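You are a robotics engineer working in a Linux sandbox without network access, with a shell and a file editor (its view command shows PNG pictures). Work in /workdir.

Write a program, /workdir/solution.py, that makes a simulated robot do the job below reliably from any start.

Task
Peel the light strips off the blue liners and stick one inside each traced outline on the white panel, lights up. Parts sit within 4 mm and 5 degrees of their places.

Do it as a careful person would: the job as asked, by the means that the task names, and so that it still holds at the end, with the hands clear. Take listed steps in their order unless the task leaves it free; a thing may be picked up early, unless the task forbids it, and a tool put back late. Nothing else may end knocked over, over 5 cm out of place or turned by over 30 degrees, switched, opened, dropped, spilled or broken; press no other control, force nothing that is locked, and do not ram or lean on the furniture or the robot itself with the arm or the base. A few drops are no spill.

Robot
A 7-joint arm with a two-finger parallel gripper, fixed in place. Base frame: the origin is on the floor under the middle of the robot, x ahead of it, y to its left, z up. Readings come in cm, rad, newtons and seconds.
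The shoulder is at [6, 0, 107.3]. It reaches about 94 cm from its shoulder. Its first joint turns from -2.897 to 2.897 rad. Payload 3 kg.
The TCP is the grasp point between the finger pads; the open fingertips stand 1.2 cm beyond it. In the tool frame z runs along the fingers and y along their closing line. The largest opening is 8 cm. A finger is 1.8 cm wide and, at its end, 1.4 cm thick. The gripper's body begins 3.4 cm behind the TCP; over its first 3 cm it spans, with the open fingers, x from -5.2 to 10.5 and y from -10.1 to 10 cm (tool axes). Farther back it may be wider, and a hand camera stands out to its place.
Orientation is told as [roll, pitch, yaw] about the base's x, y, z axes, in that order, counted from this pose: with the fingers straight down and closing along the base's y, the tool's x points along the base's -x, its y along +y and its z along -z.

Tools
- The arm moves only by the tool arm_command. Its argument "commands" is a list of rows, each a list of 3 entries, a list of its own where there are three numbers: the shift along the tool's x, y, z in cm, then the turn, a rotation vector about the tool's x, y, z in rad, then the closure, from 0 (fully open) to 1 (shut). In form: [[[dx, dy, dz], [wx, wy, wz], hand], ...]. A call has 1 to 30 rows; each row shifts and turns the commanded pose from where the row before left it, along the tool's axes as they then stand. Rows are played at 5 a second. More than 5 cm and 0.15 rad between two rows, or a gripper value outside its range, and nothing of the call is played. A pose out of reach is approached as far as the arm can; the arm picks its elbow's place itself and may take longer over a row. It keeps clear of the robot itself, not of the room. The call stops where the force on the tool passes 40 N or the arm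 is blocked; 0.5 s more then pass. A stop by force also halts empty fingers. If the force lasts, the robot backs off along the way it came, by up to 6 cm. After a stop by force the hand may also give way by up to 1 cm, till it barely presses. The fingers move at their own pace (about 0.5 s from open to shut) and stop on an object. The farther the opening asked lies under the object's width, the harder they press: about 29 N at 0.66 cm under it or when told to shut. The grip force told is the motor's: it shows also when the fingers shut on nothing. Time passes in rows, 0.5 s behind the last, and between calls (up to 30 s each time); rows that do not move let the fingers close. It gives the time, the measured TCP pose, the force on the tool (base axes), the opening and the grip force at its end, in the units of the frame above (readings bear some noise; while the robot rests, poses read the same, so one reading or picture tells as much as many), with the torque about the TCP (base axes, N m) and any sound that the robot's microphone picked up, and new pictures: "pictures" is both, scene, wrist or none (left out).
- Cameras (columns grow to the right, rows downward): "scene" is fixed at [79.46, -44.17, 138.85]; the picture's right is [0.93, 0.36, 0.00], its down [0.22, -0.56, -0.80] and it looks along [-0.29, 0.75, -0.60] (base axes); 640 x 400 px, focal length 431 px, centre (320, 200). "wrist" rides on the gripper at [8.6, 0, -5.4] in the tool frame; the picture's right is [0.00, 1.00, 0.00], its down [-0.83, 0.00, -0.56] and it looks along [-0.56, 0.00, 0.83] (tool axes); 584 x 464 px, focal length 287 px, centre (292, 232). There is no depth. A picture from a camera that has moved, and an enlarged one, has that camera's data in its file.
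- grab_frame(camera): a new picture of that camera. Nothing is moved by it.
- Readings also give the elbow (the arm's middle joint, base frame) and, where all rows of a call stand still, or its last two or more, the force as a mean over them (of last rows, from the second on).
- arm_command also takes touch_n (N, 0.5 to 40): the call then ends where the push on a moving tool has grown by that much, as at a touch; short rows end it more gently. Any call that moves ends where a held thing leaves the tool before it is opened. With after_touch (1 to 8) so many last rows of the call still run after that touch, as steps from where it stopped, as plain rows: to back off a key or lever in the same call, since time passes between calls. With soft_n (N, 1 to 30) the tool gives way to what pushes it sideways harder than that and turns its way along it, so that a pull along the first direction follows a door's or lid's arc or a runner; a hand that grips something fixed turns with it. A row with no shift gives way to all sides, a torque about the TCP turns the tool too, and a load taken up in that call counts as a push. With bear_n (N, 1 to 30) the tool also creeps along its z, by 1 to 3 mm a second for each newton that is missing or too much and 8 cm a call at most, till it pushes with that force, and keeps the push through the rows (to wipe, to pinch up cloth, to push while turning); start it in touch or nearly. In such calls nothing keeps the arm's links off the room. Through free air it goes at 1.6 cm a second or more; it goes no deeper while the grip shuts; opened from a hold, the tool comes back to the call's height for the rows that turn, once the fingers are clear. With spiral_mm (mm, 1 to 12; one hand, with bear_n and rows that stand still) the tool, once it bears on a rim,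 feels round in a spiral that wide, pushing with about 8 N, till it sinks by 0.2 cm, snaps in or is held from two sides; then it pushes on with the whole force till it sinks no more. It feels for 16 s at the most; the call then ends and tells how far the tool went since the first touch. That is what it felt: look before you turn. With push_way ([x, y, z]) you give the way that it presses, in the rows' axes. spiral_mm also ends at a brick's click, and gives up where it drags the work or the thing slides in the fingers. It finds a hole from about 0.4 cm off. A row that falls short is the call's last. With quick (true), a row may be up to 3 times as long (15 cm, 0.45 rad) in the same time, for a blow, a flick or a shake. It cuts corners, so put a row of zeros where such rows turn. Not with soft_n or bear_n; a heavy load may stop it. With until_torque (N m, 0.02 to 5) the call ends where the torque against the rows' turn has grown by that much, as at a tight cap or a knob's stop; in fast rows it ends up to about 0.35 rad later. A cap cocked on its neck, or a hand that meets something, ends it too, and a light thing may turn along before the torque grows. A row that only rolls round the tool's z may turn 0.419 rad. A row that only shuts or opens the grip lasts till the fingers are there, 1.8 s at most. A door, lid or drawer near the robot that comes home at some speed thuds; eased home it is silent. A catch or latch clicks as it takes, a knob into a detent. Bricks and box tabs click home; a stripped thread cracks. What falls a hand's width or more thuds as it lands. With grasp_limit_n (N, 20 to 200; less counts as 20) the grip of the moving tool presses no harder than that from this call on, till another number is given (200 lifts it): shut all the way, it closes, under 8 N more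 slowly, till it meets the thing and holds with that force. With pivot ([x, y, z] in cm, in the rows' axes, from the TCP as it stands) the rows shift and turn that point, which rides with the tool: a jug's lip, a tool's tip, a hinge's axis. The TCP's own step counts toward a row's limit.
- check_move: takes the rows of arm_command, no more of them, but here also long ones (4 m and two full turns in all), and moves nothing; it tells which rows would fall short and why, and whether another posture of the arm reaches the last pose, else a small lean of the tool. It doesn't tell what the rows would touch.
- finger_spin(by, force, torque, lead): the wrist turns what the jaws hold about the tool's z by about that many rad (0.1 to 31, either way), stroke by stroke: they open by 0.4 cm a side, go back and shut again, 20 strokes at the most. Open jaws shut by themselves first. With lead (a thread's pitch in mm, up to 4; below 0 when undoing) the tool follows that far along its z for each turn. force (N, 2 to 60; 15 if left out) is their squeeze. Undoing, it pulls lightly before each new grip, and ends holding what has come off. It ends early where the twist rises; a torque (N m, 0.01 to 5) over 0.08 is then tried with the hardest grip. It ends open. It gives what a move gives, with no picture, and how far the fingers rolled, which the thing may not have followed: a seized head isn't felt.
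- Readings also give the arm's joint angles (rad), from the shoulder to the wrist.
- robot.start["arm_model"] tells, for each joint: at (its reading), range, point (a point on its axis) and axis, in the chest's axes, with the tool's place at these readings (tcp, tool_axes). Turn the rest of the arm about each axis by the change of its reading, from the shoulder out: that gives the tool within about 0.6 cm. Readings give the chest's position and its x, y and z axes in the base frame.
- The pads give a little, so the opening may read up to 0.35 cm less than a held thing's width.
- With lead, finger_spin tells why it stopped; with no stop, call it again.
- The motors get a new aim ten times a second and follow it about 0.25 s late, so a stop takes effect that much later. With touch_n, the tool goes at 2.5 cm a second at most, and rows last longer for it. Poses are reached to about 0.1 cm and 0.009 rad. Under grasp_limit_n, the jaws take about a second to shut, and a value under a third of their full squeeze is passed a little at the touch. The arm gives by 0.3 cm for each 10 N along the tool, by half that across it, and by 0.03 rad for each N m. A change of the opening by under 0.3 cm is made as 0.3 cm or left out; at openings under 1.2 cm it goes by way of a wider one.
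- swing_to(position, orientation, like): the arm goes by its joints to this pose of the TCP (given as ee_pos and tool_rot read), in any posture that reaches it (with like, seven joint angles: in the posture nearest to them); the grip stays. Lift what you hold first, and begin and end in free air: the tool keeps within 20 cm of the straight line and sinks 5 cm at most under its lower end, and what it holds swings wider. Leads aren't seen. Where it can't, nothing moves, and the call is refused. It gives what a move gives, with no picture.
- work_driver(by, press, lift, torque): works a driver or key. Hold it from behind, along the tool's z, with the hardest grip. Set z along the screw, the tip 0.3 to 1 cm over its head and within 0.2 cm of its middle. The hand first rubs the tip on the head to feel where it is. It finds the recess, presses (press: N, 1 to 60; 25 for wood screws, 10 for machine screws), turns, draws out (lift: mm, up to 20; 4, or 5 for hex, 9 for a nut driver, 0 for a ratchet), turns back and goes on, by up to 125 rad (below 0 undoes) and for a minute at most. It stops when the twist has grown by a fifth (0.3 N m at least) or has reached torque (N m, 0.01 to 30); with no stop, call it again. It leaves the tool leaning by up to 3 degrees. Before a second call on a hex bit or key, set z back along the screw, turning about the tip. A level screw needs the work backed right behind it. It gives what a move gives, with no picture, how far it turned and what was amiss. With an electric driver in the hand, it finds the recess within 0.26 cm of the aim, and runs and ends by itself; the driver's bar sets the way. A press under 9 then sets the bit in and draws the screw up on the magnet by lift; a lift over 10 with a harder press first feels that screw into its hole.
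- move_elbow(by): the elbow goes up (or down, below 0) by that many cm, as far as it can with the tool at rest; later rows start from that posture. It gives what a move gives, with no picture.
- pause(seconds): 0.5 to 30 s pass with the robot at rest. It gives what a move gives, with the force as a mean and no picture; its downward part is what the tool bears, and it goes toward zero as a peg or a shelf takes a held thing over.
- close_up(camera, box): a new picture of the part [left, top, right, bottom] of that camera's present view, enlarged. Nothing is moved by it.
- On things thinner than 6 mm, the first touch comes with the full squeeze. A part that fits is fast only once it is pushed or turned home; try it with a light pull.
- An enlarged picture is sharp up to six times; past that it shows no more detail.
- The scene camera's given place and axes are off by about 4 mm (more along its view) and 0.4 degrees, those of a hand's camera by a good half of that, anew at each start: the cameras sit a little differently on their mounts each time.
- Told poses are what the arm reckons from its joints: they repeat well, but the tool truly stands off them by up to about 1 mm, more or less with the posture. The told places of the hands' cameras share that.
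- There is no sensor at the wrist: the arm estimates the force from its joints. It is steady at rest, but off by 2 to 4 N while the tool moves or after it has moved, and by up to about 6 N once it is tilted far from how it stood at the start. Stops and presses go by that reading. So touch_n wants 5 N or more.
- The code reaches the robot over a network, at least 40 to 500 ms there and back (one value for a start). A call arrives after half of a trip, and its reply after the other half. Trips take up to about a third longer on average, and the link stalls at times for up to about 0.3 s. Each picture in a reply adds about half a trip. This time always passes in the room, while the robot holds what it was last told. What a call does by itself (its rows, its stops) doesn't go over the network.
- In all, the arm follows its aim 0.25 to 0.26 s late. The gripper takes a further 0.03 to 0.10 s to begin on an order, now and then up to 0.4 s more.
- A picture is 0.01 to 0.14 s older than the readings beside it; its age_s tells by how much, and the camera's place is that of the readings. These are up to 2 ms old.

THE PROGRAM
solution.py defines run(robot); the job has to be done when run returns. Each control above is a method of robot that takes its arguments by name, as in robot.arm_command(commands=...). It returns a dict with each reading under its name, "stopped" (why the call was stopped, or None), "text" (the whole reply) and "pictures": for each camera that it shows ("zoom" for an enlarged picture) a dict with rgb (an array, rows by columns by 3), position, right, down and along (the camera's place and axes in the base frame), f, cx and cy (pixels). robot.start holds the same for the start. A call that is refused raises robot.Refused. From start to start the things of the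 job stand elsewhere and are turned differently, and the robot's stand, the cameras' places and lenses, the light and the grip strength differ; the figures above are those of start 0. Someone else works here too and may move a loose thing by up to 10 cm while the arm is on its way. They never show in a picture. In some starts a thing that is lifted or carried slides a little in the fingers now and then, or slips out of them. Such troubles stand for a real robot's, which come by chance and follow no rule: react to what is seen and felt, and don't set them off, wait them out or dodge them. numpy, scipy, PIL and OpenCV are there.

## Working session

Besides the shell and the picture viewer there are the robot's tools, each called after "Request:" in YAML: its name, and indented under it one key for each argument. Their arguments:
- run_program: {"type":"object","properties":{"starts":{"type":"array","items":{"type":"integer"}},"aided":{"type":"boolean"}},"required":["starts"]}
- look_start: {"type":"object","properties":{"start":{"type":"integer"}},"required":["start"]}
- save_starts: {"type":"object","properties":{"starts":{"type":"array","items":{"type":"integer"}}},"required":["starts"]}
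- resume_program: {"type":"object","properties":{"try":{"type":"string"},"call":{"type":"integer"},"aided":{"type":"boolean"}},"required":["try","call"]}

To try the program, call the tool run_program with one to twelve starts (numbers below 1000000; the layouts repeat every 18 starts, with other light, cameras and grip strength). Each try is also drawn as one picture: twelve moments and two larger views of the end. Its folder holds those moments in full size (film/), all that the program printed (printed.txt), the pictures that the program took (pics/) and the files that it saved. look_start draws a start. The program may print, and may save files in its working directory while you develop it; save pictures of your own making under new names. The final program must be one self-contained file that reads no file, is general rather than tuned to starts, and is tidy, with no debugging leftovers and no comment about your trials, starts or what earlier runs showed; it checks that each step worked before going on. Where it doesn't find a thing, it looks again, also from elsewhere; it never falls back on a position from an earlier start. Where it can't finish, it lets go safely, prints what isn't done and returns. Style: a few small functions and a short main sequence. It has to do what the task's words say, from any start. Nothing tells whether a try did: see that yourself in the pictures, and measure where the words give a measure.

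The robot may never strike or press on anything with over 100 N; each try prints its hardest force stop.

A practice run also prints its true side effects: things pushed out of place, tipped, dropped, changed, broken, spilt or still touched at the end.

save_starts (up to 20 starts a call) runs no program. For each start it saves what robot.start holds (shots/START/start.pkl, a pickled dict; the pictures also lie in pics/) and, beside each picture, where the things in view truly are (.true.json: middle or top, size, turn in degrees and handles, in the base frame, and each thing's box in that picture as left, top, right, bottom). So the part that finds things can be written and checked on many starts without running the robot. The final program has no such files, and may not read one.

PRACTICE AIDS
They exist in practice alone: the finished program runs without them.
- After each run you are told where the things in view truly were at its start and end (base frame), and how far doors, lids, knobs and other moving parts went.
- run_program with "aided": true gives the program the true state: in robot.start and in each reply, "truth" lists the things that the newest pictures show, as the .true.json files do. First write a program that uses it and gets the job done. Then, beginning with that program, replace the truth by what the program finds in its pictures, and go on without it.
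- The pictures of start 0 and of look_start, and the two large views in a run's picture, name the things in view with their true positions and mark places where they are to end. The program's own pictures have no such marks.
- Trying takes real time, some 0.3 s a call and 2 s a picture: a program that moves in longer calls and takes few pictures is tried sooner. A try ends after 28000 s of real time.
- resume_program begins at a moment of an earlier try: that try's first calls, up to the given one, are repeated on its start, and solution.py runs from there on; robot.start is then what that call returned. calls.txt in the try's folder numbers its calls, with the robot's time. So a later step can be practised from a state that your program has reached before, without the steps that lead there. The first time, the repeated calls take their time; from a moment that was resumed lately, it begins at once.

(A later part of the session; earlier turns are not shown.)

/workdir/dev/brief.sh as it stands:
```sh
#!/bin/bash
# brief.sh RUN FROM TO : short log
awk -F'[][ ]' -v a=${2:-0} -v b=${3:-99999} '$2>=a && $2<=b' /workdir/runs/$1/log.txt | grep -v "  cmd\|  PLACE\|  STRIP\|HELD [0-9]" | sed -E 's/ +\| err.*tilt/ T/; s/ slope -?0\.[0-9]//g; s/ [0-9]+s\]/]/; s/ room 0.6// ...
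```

```bash
cd /workdir && sed -n 860,1272p dev/core.py; cat dev/devtail.py; cat dev/odd.sh
```

```text
    for grip in grips:
        grip.cost += 0.1 * (1 + abs(hold.offset)) * np.arccos(np.clip(strip.axis @ grip.strip.axis, -1, 1))
    return min(grips, key=lambda grip: grip.cost)


def plan_move(arm, bench, strip, goal):
    """The easiest way to take a strip and put it down at the goal; the hand leans only where it has to."""
    here, there = bench.obstacles(strip, strip), bench.obstacles(goal, strip)
    most = strip.length / 2 - 1.0
    spots = [(False, offset) for offset in np.arange(-most, most + 0.01, 1.0 if strip.kind == UNDERLINE else 0.5)]
    if strip.kind == SHORT and strip.lit:
        spots.append((True, 0.0))
    for pitches, rolls in (([0], [0]), (range(-24, 25, 4), [0, -6, 6, -12, 12])):
        plans = []
        for (by_ends, offset), sense, pitch in product(spots, (1, -1), np.radians(pitches)):
            release = release_at(arm, bench, strip, goal, there, Hold(by_ends, offset, sense, pitch))
            cost = release.cost + 0.35 * abs(offset) + 8 * abs(pitch) + 1.5 * by_ends
            for roll in np.radians(rolls if np.isfinite(cost) and not by_ends else [0]):
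                grip = grip_at(arm, bench, strip, here, replace(release.hold, roll=roll))
                plans.append(Plan(grip, release, cost + grip.cost + 20 * abs(roll) + 3 * bench.failures_at(grip.position, 1.2)))
        best = min(plans, key=lambda plan: plan.cost)
        if best.cost < 4:
            break
    return best


def plan_push(arm, bench, strip):
    """The pose behind a strip's end from which a corner of the shut fingers can best push it along its length."""
    obstacles, grips = bench.obstacles(strip, strip), []
    for way, side, sense, pitch in product((1, -1), (1, -1), (1, -1), (0.0, -0.2, 0.2)):
        ahead = replace(strip, axis=way * heading(strip.yaw))
        start = replace(ahead, centre=ahead.at(-strip.length / 2 - FINGER_HALF_WIDTH - 0.5, side * (FINGER_THICKNESS - 0.25)))
        fingers = Slab(start.at(PUSH_STROKE / 2), ahead.axis, PUSH_STROKE + 2 * FINGER_HALF_WIDTH, 2 * FINGER_THICKNESS)
        lane = Slab(ahead.at((strip.length + PUSH_STROKE) / 2), ahead.axis, PUSH_STROKE, WIDTH)
        room = fingers.distance(obstacles).min(initial=0.3) + 0.3 * lane.distance(obstacles).min(initial=0.3)
        astray = max(min(bench.panel.distance(lane.centre), bench.liner.distance(lane.centre)), 0)
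        grips.append(grip_at(arm, bench, start, obstacles[:0], Hold(False, 0.0, sense, pitch)))
        grips[-1].cost += 2 * astray - 20 * room + 4 * abs(pitch) + 3 * bench.failures_at(grips[-1].position, 1.0)
    return min(grips, key=lambda grip: grip.cost)


def plan_for(arm, bench, strip, place):
    """Takes the strip to the place if it suits and the way is clear; else aside, or to where it can be rolled over."""
    others = [s for s in bench.in_the_way(place) if s is not strip]
    if strip.kind != place.kind or others or (bench.home(strip) and bench.raised(strip)):
        return plan_move(arm, bench, strip, bench.free_spot(strip))
    if not strip.lit:
        spare = any(s.lit for s in bench.loose(strip.kind))
        return plan_move(arm, bench, strip, bench.free_spot(strip) if spare else bench.rolling_spot(strip))
    direct = plan_move(arm, bench, strip, place)
    if direct.cost < 4:
        return direct
    spot = bench.free_spot(strip)
    aside, onward = plan_move(arm, bench, strip, spot), plan_move(arm, bench, spot, place)
    return aside if aside.cost + onward.cost + 1 < direct.cost else direct


def next_plan(arm, bench):
    """The first open place that can be worked on, and the plan for it."""
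    for place in bench.open_places():
        blocking, loose = bench.in_the_way(place), bench.loose(place.kind)
        blocking.sort(key=lambda s: (not bench.raised(s), bench.home(s) is place))
        strips = blocking[:1] or [s for s in loose if s.lit] or loose
        # A strip is worth a full plan only if it is among the handiest.
        strips.sort(key=lambda s: -min(s.distance(bench.rims(s)).min(), 2.0) + 0.02 * np.linalg.norm(s.centre - place.centre))
        plans = []
        for strip in strips:
            plans.append(plan_for(arm, bench, strip, place))
            if plans[-1].cost < 1.5:
                break
        if any(np.isfinite(plan.cost) for plan in plans):
            return place, min(plans, key=lambda plan: plan.cost)
    return None, None


# ---------------------------------------------------------------- looking

def locate_panel(arm, pictures):
    """The panel's rough place, and the picture from above that shows it."""
    blue = find_blue([pictures["scene"], pictures["wrist"]])
    arm.rise_to(arm.shoulder[2] + 2)
    for bearing in arm.bearing(arm.position) + np.array([0.0, -0.7, 0.7, -1.4, 1.4]):
        if blue is None and abs(bearing) < 2.4:
            blue = find_blue([arm.view_from(arm.shoulder + 45 * heading(bearing + side) + 14 * UP, bearing, 0.3)
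                              for side in (-0.2, 0.2)])
    if blue is None:
        raise Setback("the liners were not found")
    bearing = arm.bearing(blue)
    for side, out in ((0, 3), (0.2, 3), (-0.2, 3), (0, -6), (0.35, 8), (-0.35, 8)):
        camera = arm.shoulder + turn(side * UP) @ (blue - arm.shoulder + out * heading(bearing)) + 48 * UP
        pic = arm.view_from(camera, bearing + side, 0.3)
        panel = find_panel(pic, blue)
        if panel:
            return panel, pic
    raise Setback("the panel was not found")


def view_over(arm, panel, along, across, height, yaw, pitch):
    """A picture from a place told in the panel's own frame."""
    return arm.view_from(panel.at(along, across) + height * UP, panel.yaw + np.pi / 2 + yaw, pitch)


def survey(arm, pictures, aside):
    """Finds the panel, the liner, the outlines and the strips, and calibrates the hand camera; `aside` shifts the views."""
    arm.mount = np.zeros(6)
    panel, overview = locate_panel(arm, pictures)
    views = ((-16, -16, 24, -1.5, 0.0), (28, -18, 30, -0.6, 0.3), (0, -16, 28, 0.0, 0.58), (-24, -16, 30, 0.5, 0.4),
             (16, -17, 24, 1.5, 0.0), (0, -27, 22, 0.0, -0.1))
    pics = [view_over(arm, panel, along + aside, *rest) for along, *rest in views]
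    arm.mount, strips = calibrate(pics, panel.centre[2] + HEIGHT / 2)
    pics, overview = [remounted(pic, arm.mount) for pic in pics], remounted(overview, arm.mount)
    liner_z = np.percentile([strip.centre[2] for strip in strips], 75) - HEIGHT
    panel.centre[2] = liner_z + HEIGHT / 2
    close = []
    for across in (-9, -13, -6):
        for along in np.array([-0.27, 0, 0.27]) * panel.length + aside:
            pic = view_over(arm, panel, along, across, 21, 0.0, 0.17)
            close.append(dict(pic, ink=ink(pic)))
        panel.centre[2] = panel_height(close, panel)
        liner = find_liner([overview] + pics, panel, liner_z)
        panel = find_panel(overview, np.append(liner.centre[:2], panel.centre[2])) or panel
        places = find_outlines(close, panel)
        if len(places) >= len(strips):
            break
    if not places:
        raise Setback("no outlines were found")
    bench = Bench(panel, liner, places)
    for pic in [overview] + pics + close:
        bench.update(pic)
    return bench


def travel(arm, bench, position, axes, height, load=np.zeros((0, 3))):
    """Crosses the bench to a pose, at least this high, with the hand and its load well away from the card."""
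    arm.rise_to(bench.panel.centre[2] + height)
    above = np.append(position[:2], max(bench.panel.centre[2] + height, position[2]))
    corners = np.concatenate([HAND_CORNERS, load])
    depths = [bench.into_card(p + corners @ a.T) for p, a in [(arm.position, arm.axes)] + arm.path(above, axes, 3.0)]
    if max(depths) > max(depths[0], depths[-1]) + 0.3:
        away = -(max(depths) + 1) * heading(bench.panel.yaw + np.pi / 2)
        arm.move(arm.within_reach(arm.position + away, arm.axes))
        arm.move(arm.within_reach(above + away, axes), axes)
    arm.move(above, axes)
    if position[2] < above[2] - 0.3:
        arm.move(position, axes)


def look_at(arm, bench, point, height):
    """A picture of the table around a point, as steeply from above as the arm reaches."""
    yaw = bench.panel.yaw + np.pi / 2
    yaw += wrap(arm.bearing(point) - yaw) / 2
    for pitch in (0.3, 0.15, 0.0, -0.15, -0.3):
        axes = tool_axes(yaw, pitch)
        camera = np.append(point[:2], bench.panel.centre[2] + height) - height * np.tan(0.4 - pitch) * heading(yaw)
        if arm.reaches(camera - axes @ CAMERA, axes):
            break
    arm.rise_to(bench.panel.centre[2] + 12)
    arm.open_to(FULL_OPENING)
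    travel(arm, bench, arm.within_reach(camera - axes @ CAMERA, axes), axes, 12)
    pic = arm.picture()
    bench.update(pic)
    return pic


def search(arm, bench):
    """Looks over the table, beginning near the hand, until every strip is accounted for, lights up or not."""
    views = [(along, across, 26) for along in (-30, -10, 10, 30) for across in (-24, -12, 0)]
    views += [(along, across, 40) for along in (-34, 0, 42) for across in (-18, -2)]
    views = [(bench.panel.at(along, across), height) for along, across, height in views]
    views.sort(key=lambda view: np.linalg.norm(view[0] - arm.position) + view[1])
    for point, height in views:
        pic = look_at(arm, bench, point, height)
        area = Slab(point, bench.panel.axis, 56, 36)
        for kind in bench.missing():
            bar = find_unlit(pic, bench, kind, lambda bar: area.distance(bar.centre) < 0 and bench.worth_a_look(bar), 0.42)
            if bar:
                bench.strips.append(bar)
                bench.followed_up.append(bar)
        if not bench.missing():
            break
    bench.given_up = len(bench.missing())


def inspect(arm, bench, grip):
    """Looks closely at where the grip's strip should lie; gives the strip of its kind that is there, if any."""
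    strip, axes = grip.strip, tool_axes(arm.lean_and_yaw(grip.position, grip.axes)[1], grip.hold.pitch / 2)
    arm.rise_to(bench.panel.centre[2] + TRAVEL_HEIGHT)
    arm.open_to(max(grip.opening, 2.4))
    position = strip.centre + max(strip.length / 2 - 6.0, 0) * axes[:, 0] + max(6.5, 0.55 * strip.length) * UP
    for extra in (0, 6):
        travel(arm, bench, arm.within_reach(position + extra * (UP + axes[:, 0] / 3), axes), axes, TRAVEL_HEIGHT)
        pic = arm.picture()
        bench.strips = [s for s in bench.strips if s is not strip]
        near = [s for s in bench.update(pic) if s in bench.strips and s.kind == strip.kind and s.misfit(strip) < 2.0]
        if near:
            return min(near, key=strip.misfit)
        if extra or not strip.lit:
            area = replace(strip, length=8, width=6)
            bar = find_unlit(pic, bench, strip.kind, lambda bar: area.distance(bar.centre) < 0, 0.42 if strip.lit else 0.28)
            if bar:
                bench.strips.append(bar)
                return bar
    return None


def review(arm, bench):
    """Looks at what seems left over, and over the whole panel, so that any strip that has left its outline is noticed."""
    for strip in [s for s in bench.strips if not bench.home(s)]:
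        look_at(arm, bench, strip.centre, 24)
    for along in np.array([0.27, 0, -0.27]) * bench.panel.length:
        look_at(arm, bench, bench.panel.at(along, -1.0), 24)


# ---------------------------------------------------------------- handling a strip

def take(arm, bench, grip):
    """Grips a strip; gives its pose in the tool frame."""
    arm.open_to(grip.opening)
    travel(arm, bench, grip.position + 2.0 * UP, grip.axes, TRAVEL_HEIGHT - 2.0)
    bench.failed_grips.append(grip.position)
    for sideways in (0.0, 0.15, -0.15):
        position = grip.position + sideways * grip.axes[:, 1]
        arm.move(position + 1.3 * UP, grip.axes)
        touched = arm.feel_to(position)
        if arm.position[2] < position[2] + 0.35:
            break
    else:
        raise Setback("a finger came down on something")
    if touched:
        arm.shift_through([0.15 * UP])
    arm.open_to(0)
    bench.strips.remove(grip.strip)
    if abs(arm.opening - grip.width) > 0.55:
        raise Setback("the fingers did not find the strip")
    bench.failed_grips.pop()
    held = grip.strip.moved(arm.axes.T, -arm.axes.T @ arm.position)
    held.centre[1] = 0.0
    return held


def pose_for(held, release):
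    """The tool pose, nearest to the planned one, that puts the held strip at its goal."""
    goal = release.strip
    axes = turn(turn_between(release.axes @ held.axis, goal.axis)) @ release.axes
    return goal.centre - axes @ held.centre, axes


def carry(arm, bench, held, release):
    """Brings the held strip over its goal."""
    height = CARRY_HEIGHT + 2.0 * (held.kind == UNDERLINE)
    position, axes = pose_for(held, release)
    travel(arm, bench, np.append(position[:2], bench.panel.centre[2] + height), axes, height, held.ends)
    if not arm.holding:
        raise Setback("the strip has slipped out")


def stray_leds(bench, pic, held, goal):
    """How many LEDs a picture shows beside the goal that belong neither to a known strip nor to the held one."""
    points = on_level(pic, pic["leds"], goal.centre[2])
    stray = (goal.distance(points) < 3.0) & (held.distance(on_level(pic, pic["leds"], held.centre[2])) > 0.4)
    for strip in bench.strips:
        stray &= strip.distance(on_level(pic, pic["leds"], strip.centre[2])) > 0.4
    return np.sum(stray & (pic["led_areas"] > 20))


def aim(arm, bench, held, release):
    """Carries the strip over its goal and checks its seat in the fingers and the goal; gives its pose in the tool frame."""
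    for _ in range(3):
        carry(arm, bench, held, release)
        pic = arm.picture()
        found = find_held(pic, held.moved(arm.axes, arm.position), arm.position)
        if found is None or not arm.holding:
            raise Setback("the strip's lights are not seen between the fingers")
        if stray_leds(bench, pic, found, release.strip) >= 2:
            raise Setback("another strip lies in the way")
        before, held = held, found.moved(arm.axes.T, -arm.axes.T @ arm.position)
        if np.linalg.norm(held.at(np.array([-2, 2])) - before.at(np.array([-2, 2])), axis=1).max() < 0.3:
            break
    return held


def put_down(arm, bench, held, release):
    """Lowers the held strip till it touches, presses it on if that is in an outline, and lets go."""
    position, axes = pose_for(held, release)
    arm.move(position + (HEIGHT + 0.6) * UP, axes)
    arm.move(position + (HEIGHT + 0.4) * UP, axes)
    arm.feel_down_to(position[2] - 0.6)
    place = bench.home(release.strip)
    if not arm.holding:
        raise Setback("the strip has slipped out")
    if place and arm.position[2] > position[2] + 0.45:
        raise Setback("the strip came down on something")
    if place:
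        arm.press()
        bench.tries[place] += 1
    arm.open_to(min(release.opening, arm.opening + 0.9))
    bench.strips.append(replace(release.strip, lit=held.lit))


def roll_over(arm, bench, held, release):
    """Sets the strip down before the liner's edge and rolls it over that edge by a quarter turn with a fingertip."""
    width, inward, lever = arm.opening + 0.08, heading(bench.liner.yaw + np.pi / 2), 0.4
    position, axes = pose_for(held, release)
    position[2] = bench.liner.centre[2] + lever + FINGER_TIP
    arm.move(position + 1.5 * UP, axes)
    arm.feel_to(position)
    arm.open_to(2.6)
    if arm.feel_to(position + 2.0 * inward):
        # The fingertip follows its spot on the strip, which turns about the liner's edge, with a light squeeze.
        spoke = lever * UP - width * inward
        arm.shift_through([0.93 * turn(-angle * bench.liner.axis) @ spoke - spoke for angle in np.linspace(0, 1.5, 13)])
    bench.strips.append(replace(release.strip, centre=release.strip.centre + 1.2 * inward, lit=False))


def move_strip(arm, bench, plan):
    """Takes a strip to the plan's goal; if that fails, and the fingers still hold it, puts it aside on the liner."""
    held = take(arm, bench, plan.grip)
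    try:
        if held.lit:
            if arm.opening < WIDTH - 0.21:
                raise Setback("the strip lies on its side")
            put_down(arm, bench, aim(arm, bench, held, plan.release), plan.release)
        else:
            carry(arm, bench, held, plan.release)
            (roll_over if bench.liner.distance(plan.release.strip.centre) > 0 else put_down)(arm, bench, held, plan.release)
    except Setback:
        if arm.holding:
            trouble, spot = arm.position, bench.free_spot(held)
            aside = release_at(arm, bench, held.moved(arm.axes, trouble), spot, bench.obstacles(spot, held), plan.grip.hold)
            carry(arm, bench, held, aside)
            put_down(arm, bench, replace(held, lit=False), aside)
            look_at(arm, bench, trouble, 24)
        raise
    if bench.raised(plan.grip.strip):
        look_at(arm, bench, plan.grip.strip.centre, 24)


def push_clear(arm, bench, grip):
    """Pushes a strip that is too hemmed in for a grip along its length, from the pose that was planned for that."""
    bench.failed_grips.append(grip.position)
    travel(arm, bench, grip.position + 2.0 * UP, grip.axes, TRAVEL_HEIGHT)
    arm.open_to(0.1)
    if arm.feel_to(grip.position) and arm.position[2] > grip.position[2] + 0.35:
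        raise Setback("a finger came down on something")
    arm.feel_to(arm.position + PUSH_STROKE * grip.strip.axis)
    arm.shift_through([-0.4 * grip.strip.axis, 2.0 * UP - 0.4 * grip.strip.axis])
    look_at(arm, bench, arm.position + grip.strip.length / 2 * grip.strip.axis, 24)


def let_go(arm, bench):
    """Sets down whatever the fingers hold, opens them and lifts the hand clear."""
    if arm.holding:
        arm.feel_down_to(bench.floor(arm.position) + FINGER_TIP)
        arm.shift_through([0.15 * UP])
        arm.open_to(arm.opening + 0.8)
    if arm.position[2] < bench.panel.centre[2] + 10 or not arm.reaches(arm.position, arm.axes):
        arm.back_off(bench.panel.centre[2] + 10)


# ---------------------------------------------------------------- the job

def step(arm, bench):
    """Looks closely at one strip and moves it if it has to be moved; False if there is nothing more to do."""
    arm.straighten(bench.panel.centre[2] + 30)
    if len(bench.missing()) > bench.given_up:
        search(arm, bench)
    place, plan = next_plan(arm, bench)
    if plan is None:
        review(arm, bench)
        return next_plan(arm, bench)[1] is not None or len(bench.missing()) > bench.given_up
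    bench.visits[place] += 1
    strip = inspect(arm, bench, plan.grip)
    if strip and (not bench.approve(strip) or strip in bench.in_the_way(place) and bench.home(strip) is not place):
        plan = plan_for(arm, bench, strip, place)
        push = plan_push(arm, bench, strip)
        if plan.grip.room < 0.15 and push.cost < plan.cost:
            push_clear(arm, bench, push)
        elif np.isfinite(plan.cost):
            move_strip(arm, bench, plan)
    return True


def report(bench):
    for place in bench.open_places():
        print(f"Not done: the {NAME[place.kind]} outline at {place.centre[:2].round(1)} holds no well placed strip.")
    for strip in bench.strips:
        if not bench.home(strip):
            print(f"Not done: a {NAME[strip.kind]} strip is left over at {strip.centre[:2].round(1)}.")
    print(f"{len(bench.places) - len(bench.open_places())} of {len(bench.places)} outlines hold their strips.")


def run(robot):
    arm, bench = Arm(robot), None
    parking = arm.position, arm.axes
    for aside in (0.0, 4.0, -4.0):
        try:
            bench = bench or survey(arm, robot.start["pictures"], aside)
        except (Setback, robot.Refused) as setback:
            print(f"{setback}; looking again")
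    if bench is None:
        print("Not done: no strip was stuck on.")
        return
    for _ in range(9 * len(bench.places)):
        try:
            if not step(arm, bench):
                travel(arm, bench, *parking, 20)
                break
        except (Setback, robot.Refused) as setback:
            print(f"{setback}; looking again")
            let_go(arm, bench)
            bench.given_up = 0
    let_go(arm, bench)
    report(bench)


# ======== development logging only ========
import pickle, time, builtins
_LOG = open("log.txt", "w")
np.set_printoptions(suppress=True, precision=2, linewidth=220)
_state = {"truth": None, "clock": 0, "n": 0, "pics": []}
def _log(*a):
    builtins.print(f"[{_state['n']} {_state['clock']:.0f}s]", *a, file=_LOG, flush=True)
def print(*a):
    _log("PRINT", *a); builtins.print(*[str(x)[:110] for x in a])
def _s(s):
    if s is None: return "None"
    return f"{s.kind}{s.centre} yaw {np.degrees(s.yaw):.1f} slope {np.degrees(s.axis[2]):.1f}"
def _t(s):
    T = _state["truth"]
    if not T or s is None: return ""
    T = [t for t in (T if isinstance(T, list) else T["things"]) if abs(t["size"][0] - s.length) < 0.1]
    if not T: return ""
    t = min(T, key=lambda t: np.linalg.norm(np.array(t["centre"]) - s.centre))
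    return f" | err {s.centre - t['centre'] - [0,0,0.5]} {(np.degrees(s.yaw) - t['yaw'] + 90) % 180 - 90:.1f} tilt {t['tilt']}"
class _Robot:
    def __init__(s, r): s.r = r; s.start = r.start; s.Refused = r.Refused
    def __getattr__(s, name):
        def call(**kw):
            rep = getattr(s.r, name)(**kw); _state["n"] += 1
            _state["clock"] = rep.get("clock", _state["clock"])
            if name == "grab_frame": _state["truth"] = rep.get("truth")
            if name == "arm_command":
                extra = rep["text"].split("chest axes")[1].split("\n")[1:]
                _log("  cmd", len(kw["commands"]), rep["ee_pos"], rep["tool_rot"], "F", rep["ft_force"], "op", rep["opening"], "q", rep["joint angles"], "|".join(extra)[:200])
            return rep
        return call
def _wrap(name, after):
    f = globals()[name]
    def g(*a, **k):
        t = time.process_time(); r = f(*a, **k); after(r, time.process_time() - t, *a, **k); return r
    globals()[name] = g
def _after_survey(b, dt, arm, *a):
    _log("SURVEY cpu", round(dt), "mount", arm.mount[:3], np.degrees(arm.mount[3:]), "panel", b.panel.centre, round(np.degrees(b.panel.yaw), 2), round(b.panel.length, 1), round(b.panel.width, 1), "liner", b.liner.centre, round(b.liner.length, 1), round(b.liner.width, 1), len(b.places), len(b.strips))
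    for p in b.places: _log("  PLACE", _s(p))
    for p in b.strips: _log("  STRIP", _s(p), _t(p))
    pickle.dump([(p.kind, p.centre, p.yaw) for p in b.places], open("places.pkl", "wb"))
_wrap("survey", _after_survey)
_wrap("inspect", lambda r, dt, arm, bench, grip: _log("INSPECT", _s(r), r and ("lit" if r.lit else "UNLIT"), _t(r), "misfit", r and round(min(r.misfit(p) for p in bench.places if p.kind == r.kind), 2), "map", len(bench.strips), "" if r else "expected " + _s(grip.strip)))
_wrap("find_held", lambda r, dt, pic, guess, tcp: _log("HELD", _s(r), _t(r), "slid", r and pic["tool"].T @ (r.centre - guess.centre), r and np.degrees(pic["tool"].T @ (r.axis - guess.axis))))
_move_strip = move_strip
def move_strip(arm, bench, plan):
    h = plan.grip.hold
    _log("TAKE", _s(plan.grip.strip), "cost", round(plan.cost, 1), "ends" if h.by_ends else "side", "room", round(plan.grip.room, 2), "offset", h.offset, "pitch", round(np.degrees(h.pitch)), "roll", round(np.degrees(h.roll)), "goal", "PLACE" if bench.home(plan.release.strip) else "ASIDE", _s(plan.release.strip), "room", round(plan.release.room, 2))
    return _move_strip(arm, bench, plan)
_wrap("review", lambda r, dt, arm, bench: _log("REVIEW open", len(bench.open_places()), "map", len(bench.strips)))
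_search = search
def search(arm, bench):
    _log("SEARCH for", bench.missing()); _search(arm, bench); _log("SEARCH ended", bench.missing(), [_s(s) + _t(s) for s in bench.strips if not s.lit])
_push = push_clear
def push_clear(arm, bench, grip):
    _log("PUSH", _s(grip.strip), "cost", round(grip.cost, 1)); _push(arm, bench, grip)
_wrap("roll_over", lambda r, dt, *a: _log("ROLLED"))
_wrap("find_unlit", lambda r, dt, *a: r and _log("UNLIT", _s(r) + _t(r), "cpu", round(dt, 1)))
_wrap("stray_leds", lambda r, dt, *a: r and _log("STRAY", r))
_wrap("next_plan", lambda r, dt, *a: dt > 2 and _log("PLAN cpu", round(dt, 1)))
_picture = Arm.picture
def _pic(self):
    p = _picture(self); _state["pics"].append(dict({k: v for k, v in p.items() if k != "rgb"}, call=_state["n"], truth=_state["truth"], tcp=self.position, png=cv2.imencode(".png", p["rgb"])[1])); return p
Arm.picture = _pic
_run = run
def run(robot):
    try: _run(_Robot(robot))
    finally: pickle.dump(_state["pics"], open("pics.pkl", "wb"))
#!/bin/bash
# odd.sh RUN... : score and whatever was out of the ordinary
cd /workdir
for r in "$@"; do python3 dev/score.py $r; bash dev/brief.sh $r 0 99999 125 | grep -v "INSPECT.*lit T 0 misfit 0.[01] \|INSPECT.* lit T [0-9] misfit \([0-9][0-9]\|[3-9]\)\|TAKE.*goal PLACE\|SURVEY\|REVIEW open 0\|13 of 13\|SEARCH ended \[\] \[\]\|PLAN"; done
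```

Request:
run_program:
  starts: [54,55,56,61,63,64,68,69,70]
  aided: true

```text
start 54: the program ran to its end; ended at 731 s after 438 calls; force stops 0; side effects: none; picture: runs/024_start54/film.png
truly, at the start (base frame, cm): long light strip middle [29.8, 47.6, 74.8], turned 45.0 degrees; long light strip middle [57.3, 23.8, 74.8], turned 52.0 degrees; long light strip middle [25.9, 54.4, 74.7], turned 132.0 degrees; long light strip middle [39.7, 37.5, 74.8], turned 45.0 degrees; long light strip middle [49.1, 27.7, 74.8], turned 78.0 degrees; long light strip middle [57.1, 9.5, 74.5], turned -37.0 degrees; long light strip middle [45.5, 21.2, 74.5], turned -49.0 degrees; long light strip middle [61.1, 15.6, 74.8], turned -76.0 degrees; long light strip middle [35.6, 38.8, 74.8], turned -132.0 degrees; short light strip middle [23.5, 46.7, 74.7], turned -127.0 degrees; short light strip middle [81.2, 25.3, 74.5], turned 30.0 degrees; short light strip middle [73.7, 16.9, 74.7], turned -31.0 degrees; underline light strip middle [87.0, 14.9, 74.7], turned 71.0 degrees
truly, at the end (base frame, cm): long light strip middle [66.1, 40.2, 75.5], turned 77.0 degrees; long light strip middle [72.9, 33.5, 75.5], turned 45.0 degrees; long light strip middle [69.4, 36.9, 75.5], turned 45.0 degrees; long light strip middle [45.0, 61.3, 75.5], turned 61.0 degrees; long light strip middle [54.8, 51.6, 75.5], turned 30.0 degrees; long light strip middle [63.0, 43.5, 75.5], turned 45.0 degrees; long light strip middle [59.4, 47.0, 75.5], turned 45.0 degrees; long light strip middle [51.5, 54.9, 75.5], turned -119.0 degrees; long light strip middle [48.3, 58.0, 75.5], turned -151.0 degrees; short light strip middle [72.0, 27.4, 75.5], turned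 135.0 degrees; short light strip middle [75.4, 30.9, 75.5], turned -45.0 degrees; short light strip middle [78.9, 34.5, 75.5], turned -44.0 degrees; underline light strip middle [53.6, 38.8, 75.5], turned 135.0 degrees
the strip's lights are not seen between the fingers; looking again
the arm did not reach its aim; looking again
13 of 13 outlines hold their strips.

start 55: the program ran to its end; ended at 538 s after 371 calls; force stops 0; side effects: none; picture: runs/024_start55/film.png
truly, at the start (base frame, cm): long light strip middle [21.3, 52.9, 74.7], turned 103.0 degrees; long light strip middle [45.9, 17.3, 74.8], turned 45.0 degrees; long light strip middle [28.1, 35.1, 74.8], turned 45.0 degrees; long light strip middle [40.0, 23.3, 74.8], turned 45.0 degrees; long light strip middle [10.0, 46.8, 74.5], turned 79.0 degrees; long light strip middle [47.2, 6.1, 74.7], turned -32.0 degrees; long light strip middle [34.0, 29.2, 74.8], turned 45.0 degrees; long light strip middle [69.7, 5.9, 74.5], turned 42.0 degrees; long light strip middle [31.0, 32.2, 74.8], turned 45.0 degrees; short light strip middle [25.1, 38.1, 74.8], turned 45.0 degrees; short light strip middle [51.2, 16.3, 74.8], turned -128.0 degrees; short light strip middle [37.0, 26.2, 74.8], turned 45.0 degrees; underline light strip middle [68.0, 12.9, 74.8], turned 45.0 degrees
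truly, at the end (base frame, cm): long light strip middle [62.3, 29.9, 75.5], turned 45.0 degrees; long light strip middle [48.8, 43.4, 75.5], turned 45.0 degrees; long light strip middle [34.4, 57.8, 75.5], turned 61.0 degrees; long light strip middle [44.3, 48.1, 75.5], turned 30.0 degrees; long light strip middle [58.9, 33.4, 75.5], turned 45.0 degrees; long light strip middle [52.4, 39.9, 75.5], turned 45.0 degrees; long light strip middle [41.0, 51.4, 75.5], turned 61.0 degrees; long light strip middle [55.7, 36.7, 75.5], turned 77.0 degrees; long light strip middle [37.8, 54.6, 75.5], turned 29.0 degrees; short light strip middle [68.5, 30.9, 75.5], turned -45.0 degrees; short light strip middle [64.9, 27.3, 75.5], turned 135.0 degrees; short light strip middle [61.4, 23.9, 75.5], turned -45.0 degrees; underline light strip middle [43.1, 35.3, 75.5], turned -45.0 degrees
13 of 13 outlines hold their strips.

start 56: the program ran to its end; ended at 438 s after 341 calls; force stops 0; side effects: none; picture: runs/024_start56/film.png
truly, at the start (base frame, cm): long light strip middle [14.6, 43.7, 74.7], turned -71.0 degrees; long light strip middle [49.4, 13.8, 74.8], turned 45.0 degrees; long light strip middle [31.6, 31.6, 74.8], turned 45.0 degrees; long light strip middle [29.3, 34.7, 74.8], turned 39.0 degrees; long light strip middle [25.7, 37.6, 74.8], turned 45.0 degrees; long light strip middle [60.3, 3.8, 74.7], turned 55.0 degrees; long light strip middle [39.2, 27.6, 74.8], turned 45.0 degrees; long light strip middle [46.5, 16.8, 74.8], turned 45.0 degrees; long light strip middle [34.6, 28.6, 74.8], turned 45.0 degrees; short light strip middle [24.0, 44.4, 74.8], turned 167.0 degrees; short light strip middle [69.2, 13.0, 74.5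], turned -132.0 degrees; short light strip middle [47.7, 6.7, 74.8], turned -110.0 degrees; underline light strip middle [79.0, 5.3, 74.7], turned 79.0 degrees
truly, at the end (base frame, cm): long light strip middle [62.4, 29.9, 75.5], turned -135.0 degrees; long light strip middle [59.2, 33.1, 75.5], turned 77.0 degrees; long light strip middle [44.5, 47.8, 75.5], turned 60.0 degrees; long light strip middle [41.2, 51.1, 75.5], turned 29.0 degrees; long light strip middle [38.0, 54.3, 75.5], turned 61.0 degrees; long light strip middle [55.8, 36.4, 75.5], turned 45.0 degrees; long light strip middle [65.9, 26.4, 75.5], turned 45.0 degrees; long light strip middle [52.4, 40.0, 75.5], turned 44.0 degrees; long light strip middle [47.7, 44.5, 75.5], turned 29.0 degrees; short light strip middle [71.9, 27.4, 75.5], turned 135.0 degrees; short light strip middle [64.9, 20.4, 75.5], turned -44.0 degrees; short light strip middle [68.3, 23.9, 75.5], turned 135.0 degrees; underline light strip middle [46.7, 31.7, 75.5], turned 135.0 degrees
13 of 13 outlines hold their strips.

start 61: the program ran to its end; ended at 454 s after 361 calls; force stops 0; side effects: none; picture: runs/024_start61/film.png
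truly, at the start (base frame, cm): long light strip middle [25.4, 61.2, 74.5], turned -96.0 degrees; long light strip middle [53.3, 25.9, 74.8], turned -154.0 degrees; long light strip middle [38.7, 45.7, 74.8], turned 45.0 degrees; long light strip middle [50.6, 33.9, 74.8], turned 45.0 degrees; long light strip middle [35.4, 55.4, 74.8], turned 101.0 degrees; long light strip middle [62.4, 22.0, 74.8], turned 45.0 degrees; long light strip middle [44.6, 39.8, 74.8], turned 45.0 degrees; long light strip middle [68.1, 18.3, 74.7], turned -151.0 degrees; long light strip middle [41.6, 42.8, 74.8], turned 45.0 degrees; short light strip middle [31.8, 45.0, 74.8], turned -119.0 degrees; short light strip middle [59.5, 25.0, 74.8], turned 45.0 degrees; short light strip middle [47.6, 36.8, 74.8], turned 45.0 degrees; underline light strip middle [84.6, 22.3, 74.7], turned -155.0 degrees
truly, at the end (base frame, cm): long light strip middle [45.0, 68.5, 75.5], turned -119.0 degrees; long light strip middle [63.0, 50.4, 75.5], turned -135.0 degrees; long light strip middle [48.3, 65.2, 75.5], turned 29.0 degrees; long light strip middle [59.4, 54.1, 75.5], turned 45.0 degrees; long light strip middle [72.9, 40.4, 75.5], turned 45.0 degrees; long light strip middle [66.1, 47.3, 75.5], turned 77.0 degrees; long light strip middle [54.8, 58.7, 75.5], turned 29.0 degrees; long light strip middle [69.5, 44.0, 75.5], turned -135.0 degrees; long light strip middle [51.6, 62.0, 75.5], turned 61.0 degrees; short light strip middle [72.0, 34.4, 75.5], turned 136.0 degrees; short light strip middle [78.9, 41.5, 75.5], turned -45.0 degrees; short light strip middle [75.5, 38.0, 75.5], turned -45.0 degrees; underline light strip middle [53.6, 45.9, 75.5], turned 135.0 degrees
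13 of 13 outlines hold their strips.

start 63: the program ran to its end; ended at 462 s after 363 calls; force stops 0; side effects: none; picture: runs/024_start63/film.png
truly, at the start (base frame, cm): long light strip middle [25.5, 48.1, 74.5], turned -2.0 degrees; long light strip middle [61.1, 11.7, 74.8], turned -136.0 degrees; long light strip middle [33.5, 33.1, 74.6], turned -49.0 degrees; long light strip middle [54.1, 23.3, 74.8], turned 45.0 degrees; long light strip middle [38.7, 38.7, 74.8], turned -163.0 degrees; long light strip middle [65.1, 4.9, 74.8], turned 6.0 degrees; long light strip middle [48.2, 29.2, 74.8], turned 45.0 degrees; long light strip middle [57.1, 20.3, 74.8], turned 45.0 degrees; long light strip middle [45.2, 32.2, 74.8], turned 45.0 degrees; short light strip middle [43.5, 21.7, 74.5], turned -29.0 degrees; short light strip middle [76.7, 12.1, 74.7], turned -148.0 degrees; short light strip middle [36.2, 47.0, 74.8], turned 175.0 degrees; underline light strip middle [91.9, 11.9, 74.7], turned 132.0 degrees
truly, at the end (base frame, cm): long light strip middle [48.5, 57.8, 75.5], turned 61.0 degrees; long light strip middle [66.5, 39.9, 75.5], turned -135.0 degrees; long light strip middle [76.7, 29.9, 75.5], turned -135.0 degrees; long light strip middle [58.3, 48.1, 75.5], turned 29.0 degrees; long light strip middle [72.9, 33.5, 75.5], turned -135.0 degrees; long light strip middle [69.7, 36.6, 75.5], turned 77.0 degrees; long light strip middle [55.1, 51.3, 75.5], turned 61.0 degrees; long light strip middle [62.9, 43.5, 75.5], turned 45.0 degrees; long light strip middle [51.9, 54.5, 75.5], turned 29.0 degrees; short light strip middle [82.5, 30.9, 75.5], turned -45.0 degrees; short light strip middle [79.1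, 27.5, 75.5], turned 135.0 degrees; short light strip middle [75.5, 23.9, 75.5], turned 135.0 degrees; underline light strip middle [57.2, 35.3, 75.5], turned 135.0 degrees
13 of 13 outlines hold their strips.

start 64: the program ran to its end; ended at 527 s after 386 calls; force stops 0; side effects: none; picture: runs/024_start64/film.png
truly, at the start (base frame, cm): long light strip middle [22.3, 59.4, 74.5], turned 38.0 degrees; long light strip middle [67.7, 16.6, 74.8], turned 44.0 degrees; long light strip middle [38.7, 45.7, 74.8], turned 45.0 degrees; long light strip middle [50.6, 33.9, 74.8], turned 45.0 degrees; long light strip middle [30.0, 43.3, 74.5], turned 130.0 degrees; long light strip middle [59.5, 20.9, 74.8], turned 60.0 degrees; long light strip middle [26.3, 53.3, 74.8], turned 34.0 degrees; long light strip middle [53.5, 30.9, 74.8], turned 45.0 degrees; long light strip middle [40.0, 33.2, 74.5], turned -44.0 degrees; short light strip middle [33.8, 48.1, 74.8], turned -126.0 degrees; short light strip middle [63.8, 17.6, 74.7], turned 36.0 degrees; short light strip middle [47.6, 36.8, 74.8], turned 45.0 degrees; underline light strip middle [86.4, 26.9, 74.8], turned 72.0 degrees
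truly, at the end (base frame, cm): long light strip middle [69.4, 44.0, 75.5], turned 45.0 degrees; long light strip middle [72.9, 40.4, 75.5], turned 45.0 degrees; long light strip middle [45.0, 68.4, 75.5], turned 61.0 degrees; long light strip middle [51.6, 61.9, 75.5], turned 61.0 degrees; long light strip middle [66.2, 47.3, 75.5], turned 77.0 degrees; long light strip middle [63.0, 50.5, 75.5], turned 44.0 degrees; long light strip middle [48.3, 65.1, 75.5], turned 29.0 degrees; long light strip middle [54.8, 58.7, 75.5], turned 29.0 degrees; long light strip middle [59.4, 54.0, 75.5], turned 45.0 degrees; short light strip middle [71.9, 34.6, 75.5], turned 135.0 degrees; short light strip middle [78.9, 41.5, 75.5], turned -45.0 degrees; short light strip middle [75.4, 38.0, 75.5], turned -45.0 degrees; underline light strip middle [53.6, 45.8, 75.5], turned 135.0 degrees
stopped in row 11: the held thing left the tool; the commanded pose is now the measured one; looking again
13 of 13 outlines hold their strips.

start 68: the program ran to its end; ended at 556 s after 340 calls; force stops 0; side effects: none; picture: runs/024_start68/film.png
truly, at the start (base frame, cm): long light strip middle [25.3, 52.3, 74.8], turned 81.0 degrees; long light strip middle [56.0, 19.7, 74.8], turned 119.0 degrees; long light strip middle [38.7, 45.7, 74.8], turned 45.0 degrees; long light strip middle [50.6, 33.9, 74.8], turned 45.0 degrees; long light strip middle [27.1, 63.9, 74.7], turned -50.0 degrees; long light strip middle [67.9, 20.6, 74.5], turned 47.0 degrees; long light strip middle [41.8, 36.8, 74.8], turned 62.0 degrees; long light strip middle [53.5, 30.9, 74.8], turned 45.0 degrees; long light strip middle [41.6, 42.8, 74.8], turned 45.0 degrees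; short light strip middle [29.7, 43.3, 74.5], turned -33.0 degrees; short light strip middle [59.1, 28.8, 74.8], turned 53.0 degrees; short light strip middle [47.6, 36.8, 74.8], turned 45.0 degrees; underline light strip middle [82.5, 16.1, 74.5], turned 51.0 degrees
truly, at the end (base frame, cm): long light strip middle [51.5, 61.9, 75.5], turned 61.0 degrees; long light strip middle [63.0, 50.5, 75.5], turned -135.0 degrees; long light strip middle [48.3, 65.2, 75.5], turned 29.0 degrees; long light strip middle [55.0, 58.6, 75.5], turned 29.0 degrees; long light strip middle [45.1, 68.4, 75.5], turned -119.0 degrees; long light strip middle [73.0, 40.4, 75.5], turned 45.0 degrees; long light strip middle [66.3, 47.3, 75.5], turned 77.0 degrees; long light strip middle [59.5, 54.1, 75.5], turned 45.0 degrees; long light strip middle [69.5, 44.0, 75.5], turned 45.0 degrees; short light strip middle [78.9, 41.3, 75.5], turned 135.0 degrees; short light strip middle [72.0, 34.5, 75.5], turned -45.0 degrees; short light strip middle [75.6, 37.9, 75.5], turned -46.0 degrees; underline light strip middle [53.7, 46.0, 75.5], turned 135.0 degrees
13 of 13 outlines hold their strips.

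start 69: the program ran to its end; ended at 435 s after 342 calls; force stops 0; side effects: none; picture: runs/024_start69/film.png
truly, at the start (base frame, cm): long light strip middle [29.8, 40.5, 74.8], turned 45.0 degrees; long light strip middle [59.9, 6.4, 74.8], turned 74.0 degrees; long light strip middle [36.0, 31.5, 74.8], turned -94.0 degrees; long light strip middle [50.6, 19.7, 74.8], turned 45.0 degrees; long light strip middle [26.4, 31.7, 74.5], turned 136.0 degrees; long light strip middle [64.8, -2.0, 74.5], turned -89.0 degrees; long light strip middle [44.6, 25.7, 74.8], turned 45.0 degrees; long light strip middle [53.5, 16.8, 74.8], turned 45.0 degrees; long light strip middle [45.0, 20.6, 74.8], turned 42.0 degrees; short light strip middle [27.9, 49.3, 74.5], turned -104.0 degrees; short light strip middle [78.9, 0.1, 74.5], turned -102.0 degrees; short light strip middle [35.0, 22.3, 74.5], turned 134.0 degrees; underline light strip middle [80.1, 13.5, 74.8], turned 44.0 degrees
truly, at the end (base frame, cm): long light strip middle [45.0, 54.2, 75.5], turned 61.0 degrees; long light strip middle [66.2, 33.2, 75.5], turned 77.0 degrees; long light strip middle [48.2, 51.0, 75.5], turned -151.0 degrees; long light strip middle [54.7, 44.5, 75.5], turned 29.0 degrees; long light strip middle [73.0, 26.3, 75.5], turned 45.0 degrees; long light strip middle [69.4, 29.8, 75.5], turned -136.0 degrees; long light strip middle [51.6, 47.7, 75.5], turned 61.0 degrees; long light strip middle [59.3, 39.9, 75.5], turned 45.0 degrees; long light strip middle [62.9, 36.4, 75.5], turned 45.0 degrees; short light strip middle [72.0, 20.5, 75.5], turned 135.0 degrees; short light strip middle [75.3, 23.9, 75.5], turned 135.0 degrees; short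 light strip middle [78.9, 27.3, 75.5], turned 135.0 degrees; underline light strip middle [53.5, 31.7, 75.5], turned -45.0 degrees
13 of 13 outlines hold their strips.

start 70: the program ran to its end; ended at 491 s after 382 calls; force stops 0; side effects: none; picture: runs/024_start70/film.png
truly, at the start (base frame, cm): long light strip middle [33.3, 51.1, 74.8], turned 45.0 degrees; long light strip middle [60.0, 24.4, 74.8], turned 45.0 degrees; long light strip middle [31.5, 55.0, 74.7], turned -135.0 degrees; long light strip middle [54.1, 30.3, 74.8], turned 45.0 degrees; long light strip middle [32.1, 40.0, 74.5], turned 140.0 degrees; long light strip middle [66.0, 18.5, 74.8], turned 45.0 degrees; long light strip middle [40.0, 44.3, 74.8], turned 46.0 degrees; long light strip middle [57.1, 27.4, 74.8], turned 45.0 degrees; long light strip middle [51.9, 36.5, 74.8], turned -175.0 degrees; short light strip middle [46.4, 45.1, 74.8], turned -119.0 degrees; short light strip middle [72.7, 13.3, 74.8], turned -43.0 degrees; short light strip middle [62.6, 20.4, 74.8], turned -120.0 degrees; underline light strip middle [86.3, 19.9, 74.8], turned -176.0 degrees
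truly, at the end (base frame, cm): long light strip middle [48.5, 64.9, 75.5], turned 61.0 degrees; long light strip middle [62.8, 50.5, 75.5], turned 45.0 degrees; long light strip middle [76.5, 36.9, 75.5], turned -135.0 degrees; long light strip middle [69.7, 43.7, 75.5], turned 78.0 degrees; long light strip middle [55.1, 58.4, 75.5], turned 61.0 degrees; long light strip middle [66.3, 46.9, 75.5], turned 45.0 degrees; long light strip middle [51.8, 61.6, 75.5], turned 29.0 degrees; long light strip middle [58.3, 55.1, 75.5], turned 30.0 degrees; long light strip middle [72.9, 40.4, 75.5], turned -135.0 degrees; short light strip middle [82.2, 38.0, 75.5], turned 135.0 degrees; short light strip middle [79.0, 34.4, 75.5], turned -44.0 degrees; short light strip middle [75.6, 31.0, 75.5], turned 136.0 degrees; underline light strip middle [57.2, 42.3, 75.5], turned 135.0 degrees
13 of 13 outlines hold their strips.
```

```bash
cd /workdir && bash dev/odd.sh runs/024_start* 2>&1 | head -120
```

```text
Traceback (most recent call last):
  File "/workdir/dev/score.py", line 20, in <module>
    P=pickle.load(open(f"/workdir/runs/{run}/pics.pkl","rb")); T={}
                  ~~~~^^^^^^^^^^^^^^^^^^^^^^^^^^^^^^^^^^^^^^
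FileNotFoundError: [Errno 2] No such file or directory: '/workdir/runs/runs/024_start54/pics.pkl'
awk: fatal: cannot open file `/workdir/runs/runs/024_start54/log.txt' for reading: No such file or directory
Traceback (most recent call last):
  File "/workdir/dev/score.py", line 20, in <module>
    P=pickle.load(open(f"/workdir/runs/{run}/pics.pkl","rb")); T={}
                  ~~~~^^^^^^^^^^^^^^^^^^^^^^^^^^^^^^^^^^^^^^
FileNotFoundError: [Errno 2] No such file or directory: '/workdir/runs/runs/024_start55/pics.pkl'
awk: fatal: cannot open file `/workdir/runs/runs/024_start55/log.txt' for reading: No such file or directory
Traceback (most recent call last):
  File "/workdir/dev/score.py", line 20, in <module>
    P=pickle.load(open(f"/workdir/runs/{run}/pics.pkl","rb")); T={}
                  ~~~~^^^^^^^^^^^^^^^^^^^^^^^^^^^^^^^^^^^^^^
FileNotFoundError: [Errno 2] No such file or directory: '/workdir/runs/runs/024_start56/pics.pkl'
awk: fatal: cannot open file `/workdir/runs/runs/024_start56/log.txt' for reading: No such file or directory
Traceback (most recent call last):
  File "/workdir/dev/score.py", line 20, in <module>
    P=pickle.load(open(f"/workdir/runs/{run}/pics.pkl","rb")); T={}
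                  ~~~~^^^^^^^^^^^^^^^^^^^^^^^^^^^^^^^^^^^^^^
FileNotFoundError: [Errno 2] No such file or directory: '/workdir/runs/runs/024_start61/pics.pkl'
awk: fatal: cannot open file `/workdir/runs/runs/024_start61/log.txt' for reading: No such file or directory
Traceback (most recent call last):
  File "/workdir/dev/score.py", line 20, in <module>
    P=pickle.load(open(f"/workdir/runs/{run}/pics.pkl","rb")); T={}
                  ~~~~^^^^^^^^^^^^^^^^^^^^^^^^^^^^^^^^^^^^^^
FileNotFoundError: [Errno 2] No such file or directory: '/workdir/runs/runs/024_start63/pics.pkl'
awk: fatal: cannot open file `/workdir/runs/runs/024_start63/log.txt' for reading: No such file or directory
Traceback (most recent call last):
  File "/workdir/dev/score.py", line 20, in <module>
    P=pickle.load(open(f"/workdir/runs/{run}/pics.pkl","rb")); T={}
                  ~~~~^^^^^^^^^^^^^^^^^^^^^^^^^^^^^^^^^^^^^^
FileNotFoundError: [Errno 2] No such file or directory: '/workdir/runs/runs/024_start64/pics.pkl'
awk: fatal: cannot open file `/workdir/runs/runs/024_start64/log.txt' for reading: No such file or directory
Traceback (most recent call last):
  File "/workdir/dev/score.py", line 20, in <module>
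    P=pickle.load(open(f"/workdir/runs/{run}/pics.pkl","rb")); T={}
                  ~~~~^^^^^^^^^^^^^^^^^^^^^^^^^^^^^^^^^^^^^^
FileNotFoundError: [Errno 2] No such file or directory: '/workdir/runs/runs/024_start68/pics.pkl'
awk: fatal: cannot open file `/workdir/runs/runs/024_start68/log.txt' for reading: No such file or directory
Traceback (most recent call last):
  File "/workdir/dev/score.py", line 20, in <module>
    P=pickle.load(open(f"/workdir/runs/{run}/pics.pkl","rb")); T={}
                  ~~~~^^^^^^^^^^^^^^^^^^^^^^^^^^^^^^^^^^^^^^
FileNotFoundError: [Errno 2] No such file or directory: '/workdir/runs/runs/024_start69/pics.pkl'
awk: fatal: cannot open file `/workdir/runs/runs/024_start69/log.txt' for reading: No such file or directory
Traceback (most recent call last):
  File "/workdir/dev/score.py", line 20, in <module>
    P=pickle.load(open(f"/workdir/runs/{run}/pics.pkl","rb")); T={}
                  ~~~~^^^^^^^^^^^^^^^^^^^^^^^^^^^^^^^^^^^^^^
FileNotFoundError: [Errno 2] No such file or directory: '/workdir/runs/runs/024_start70/pics.pkl'
awk: fatal: cannot open file `/workdir/runs/runs/024_start70/log.txt' for reading: No such file or directory
```

```bash
cd /workdir && bash dev/odd.sh $(cd runs; ls -d 024_start*) 2>&1 | head -120
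```

```text
024_start54 OK  n=13 origin 10.5,65.4 bias [-0.04  0.01] worst 0.14 cm (#8) 1.0 deg z [75.5]
[214] TAKE 3[73.4 17.0 75.4] -31.5 slope 2.5 cost 0.8 side goal ASIDE 3[33.9 43.2 75.2] -45.0
[255] INSPECT 3[23.2 46.8 75.0] -127.0 lit T 32 misfit 57.1 map 13 
[263] HELD None slid None None
[275] PRINT the strip's lights are not seen between the fingers; looking again
[279] PUSH 3[78.3 22.2 74.8] 29.7 cost -1.2
[314] INSPECT 3[75.2 30.5 75.9] -44.3 lit T 0 misfit 0.4 map 13 
[366] STRAY 1
[381] PRINT the arm did not reach its aim; looking again
024_start55 OK  n=13 origin 5.5,55.4 bias [0.01 0.07] worst 0.21 cm (#11) 0.9 deg z [75.5]
[107] INSPECT None None misfit None map 12 expected 7[37.8 54.6 76.0] -150.5
[107] SEARCH for [7]
024_start56 OK  n=13 origin 10.5,55.4 bias [-0.03  0.05] worst 0.14 cm (#4) 1.0 deg z [75.5]
[149] INSPECT 7[60.1 4.1 74.9] 54.8 lit T 21 misfit 23.4 map 13 
024_start61 OK  n=13 origin 5.5,70.4 bias [-0.02  0.02] worst 0.14 cm (#2) 1.0 deg z [75.5]
024_start63 OK  n=13 origin 15.5,65.4 bias [-0.02  0.04] worst 0.20 cm (#8) 0.3 deg z [75.5]
[240] INSPECT 3[76.6 12.1 75.3] -148.0 slope -1.8 lit T 12 misfit 16.7 map 13 
[260] INSPECT 3[78.9 27.2 76.0] -44.8 lit T 0 misfit 0.2 map 13 
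[304] INSPECT 7[33.5 33.0 75.1 ] 131.0 lit T 15 misfit 33.2 map 13 
024_start64 OK  n=13 origin 5.5,70.4 bias [-0.02  0.  ] worst 0.13 cm (#9) 1.0 deg z [75.5]
[34] SEARCH for [17]
[224] INSPECT 3[63.8 17.5 75.0] 36.3 lit T 11 misfit 23.7 map 13 
[248] INSPECT 3[78.9 41.5 75.9] 133.8 lit T 0 misfit 0.2 map 13 
[299] PRINT stopped in row 11: the held thing left the tool; the commanded pose is now the measured one; looking again
[301] SEARCH for [3]
024_start68 OK  n=13 origin 5.5,70.4 bias [0.04 0.05] worst 0.20 cm (#3) 1.0 deg z [75.5]
024_start69 OK  n=13 origin 15.5,60.4 bias [-0.05 -0.02] worst 0.18 cm (#12) 1.0 deg z [75.5]
024_start70 OK  n=13 origin 10.5,70.4 bias [-0.04 -0.03] worst 0.27 cm (#11) 1.0 deg z [75.5]
[151] INSPECT None None misfit None map 13 expected 7[54.9 58.3 75.7] 60.8
[244] TAKE 3[46.3 44.9 75.1] 60.7 cost 0.6 side goal ASIDE 3[42.5 41.8 75.2] 134.7
[329] INSPECT 7[31.4 55.0 74.9] 45.1 lit T 17 misfit 20.3 map 13 
```

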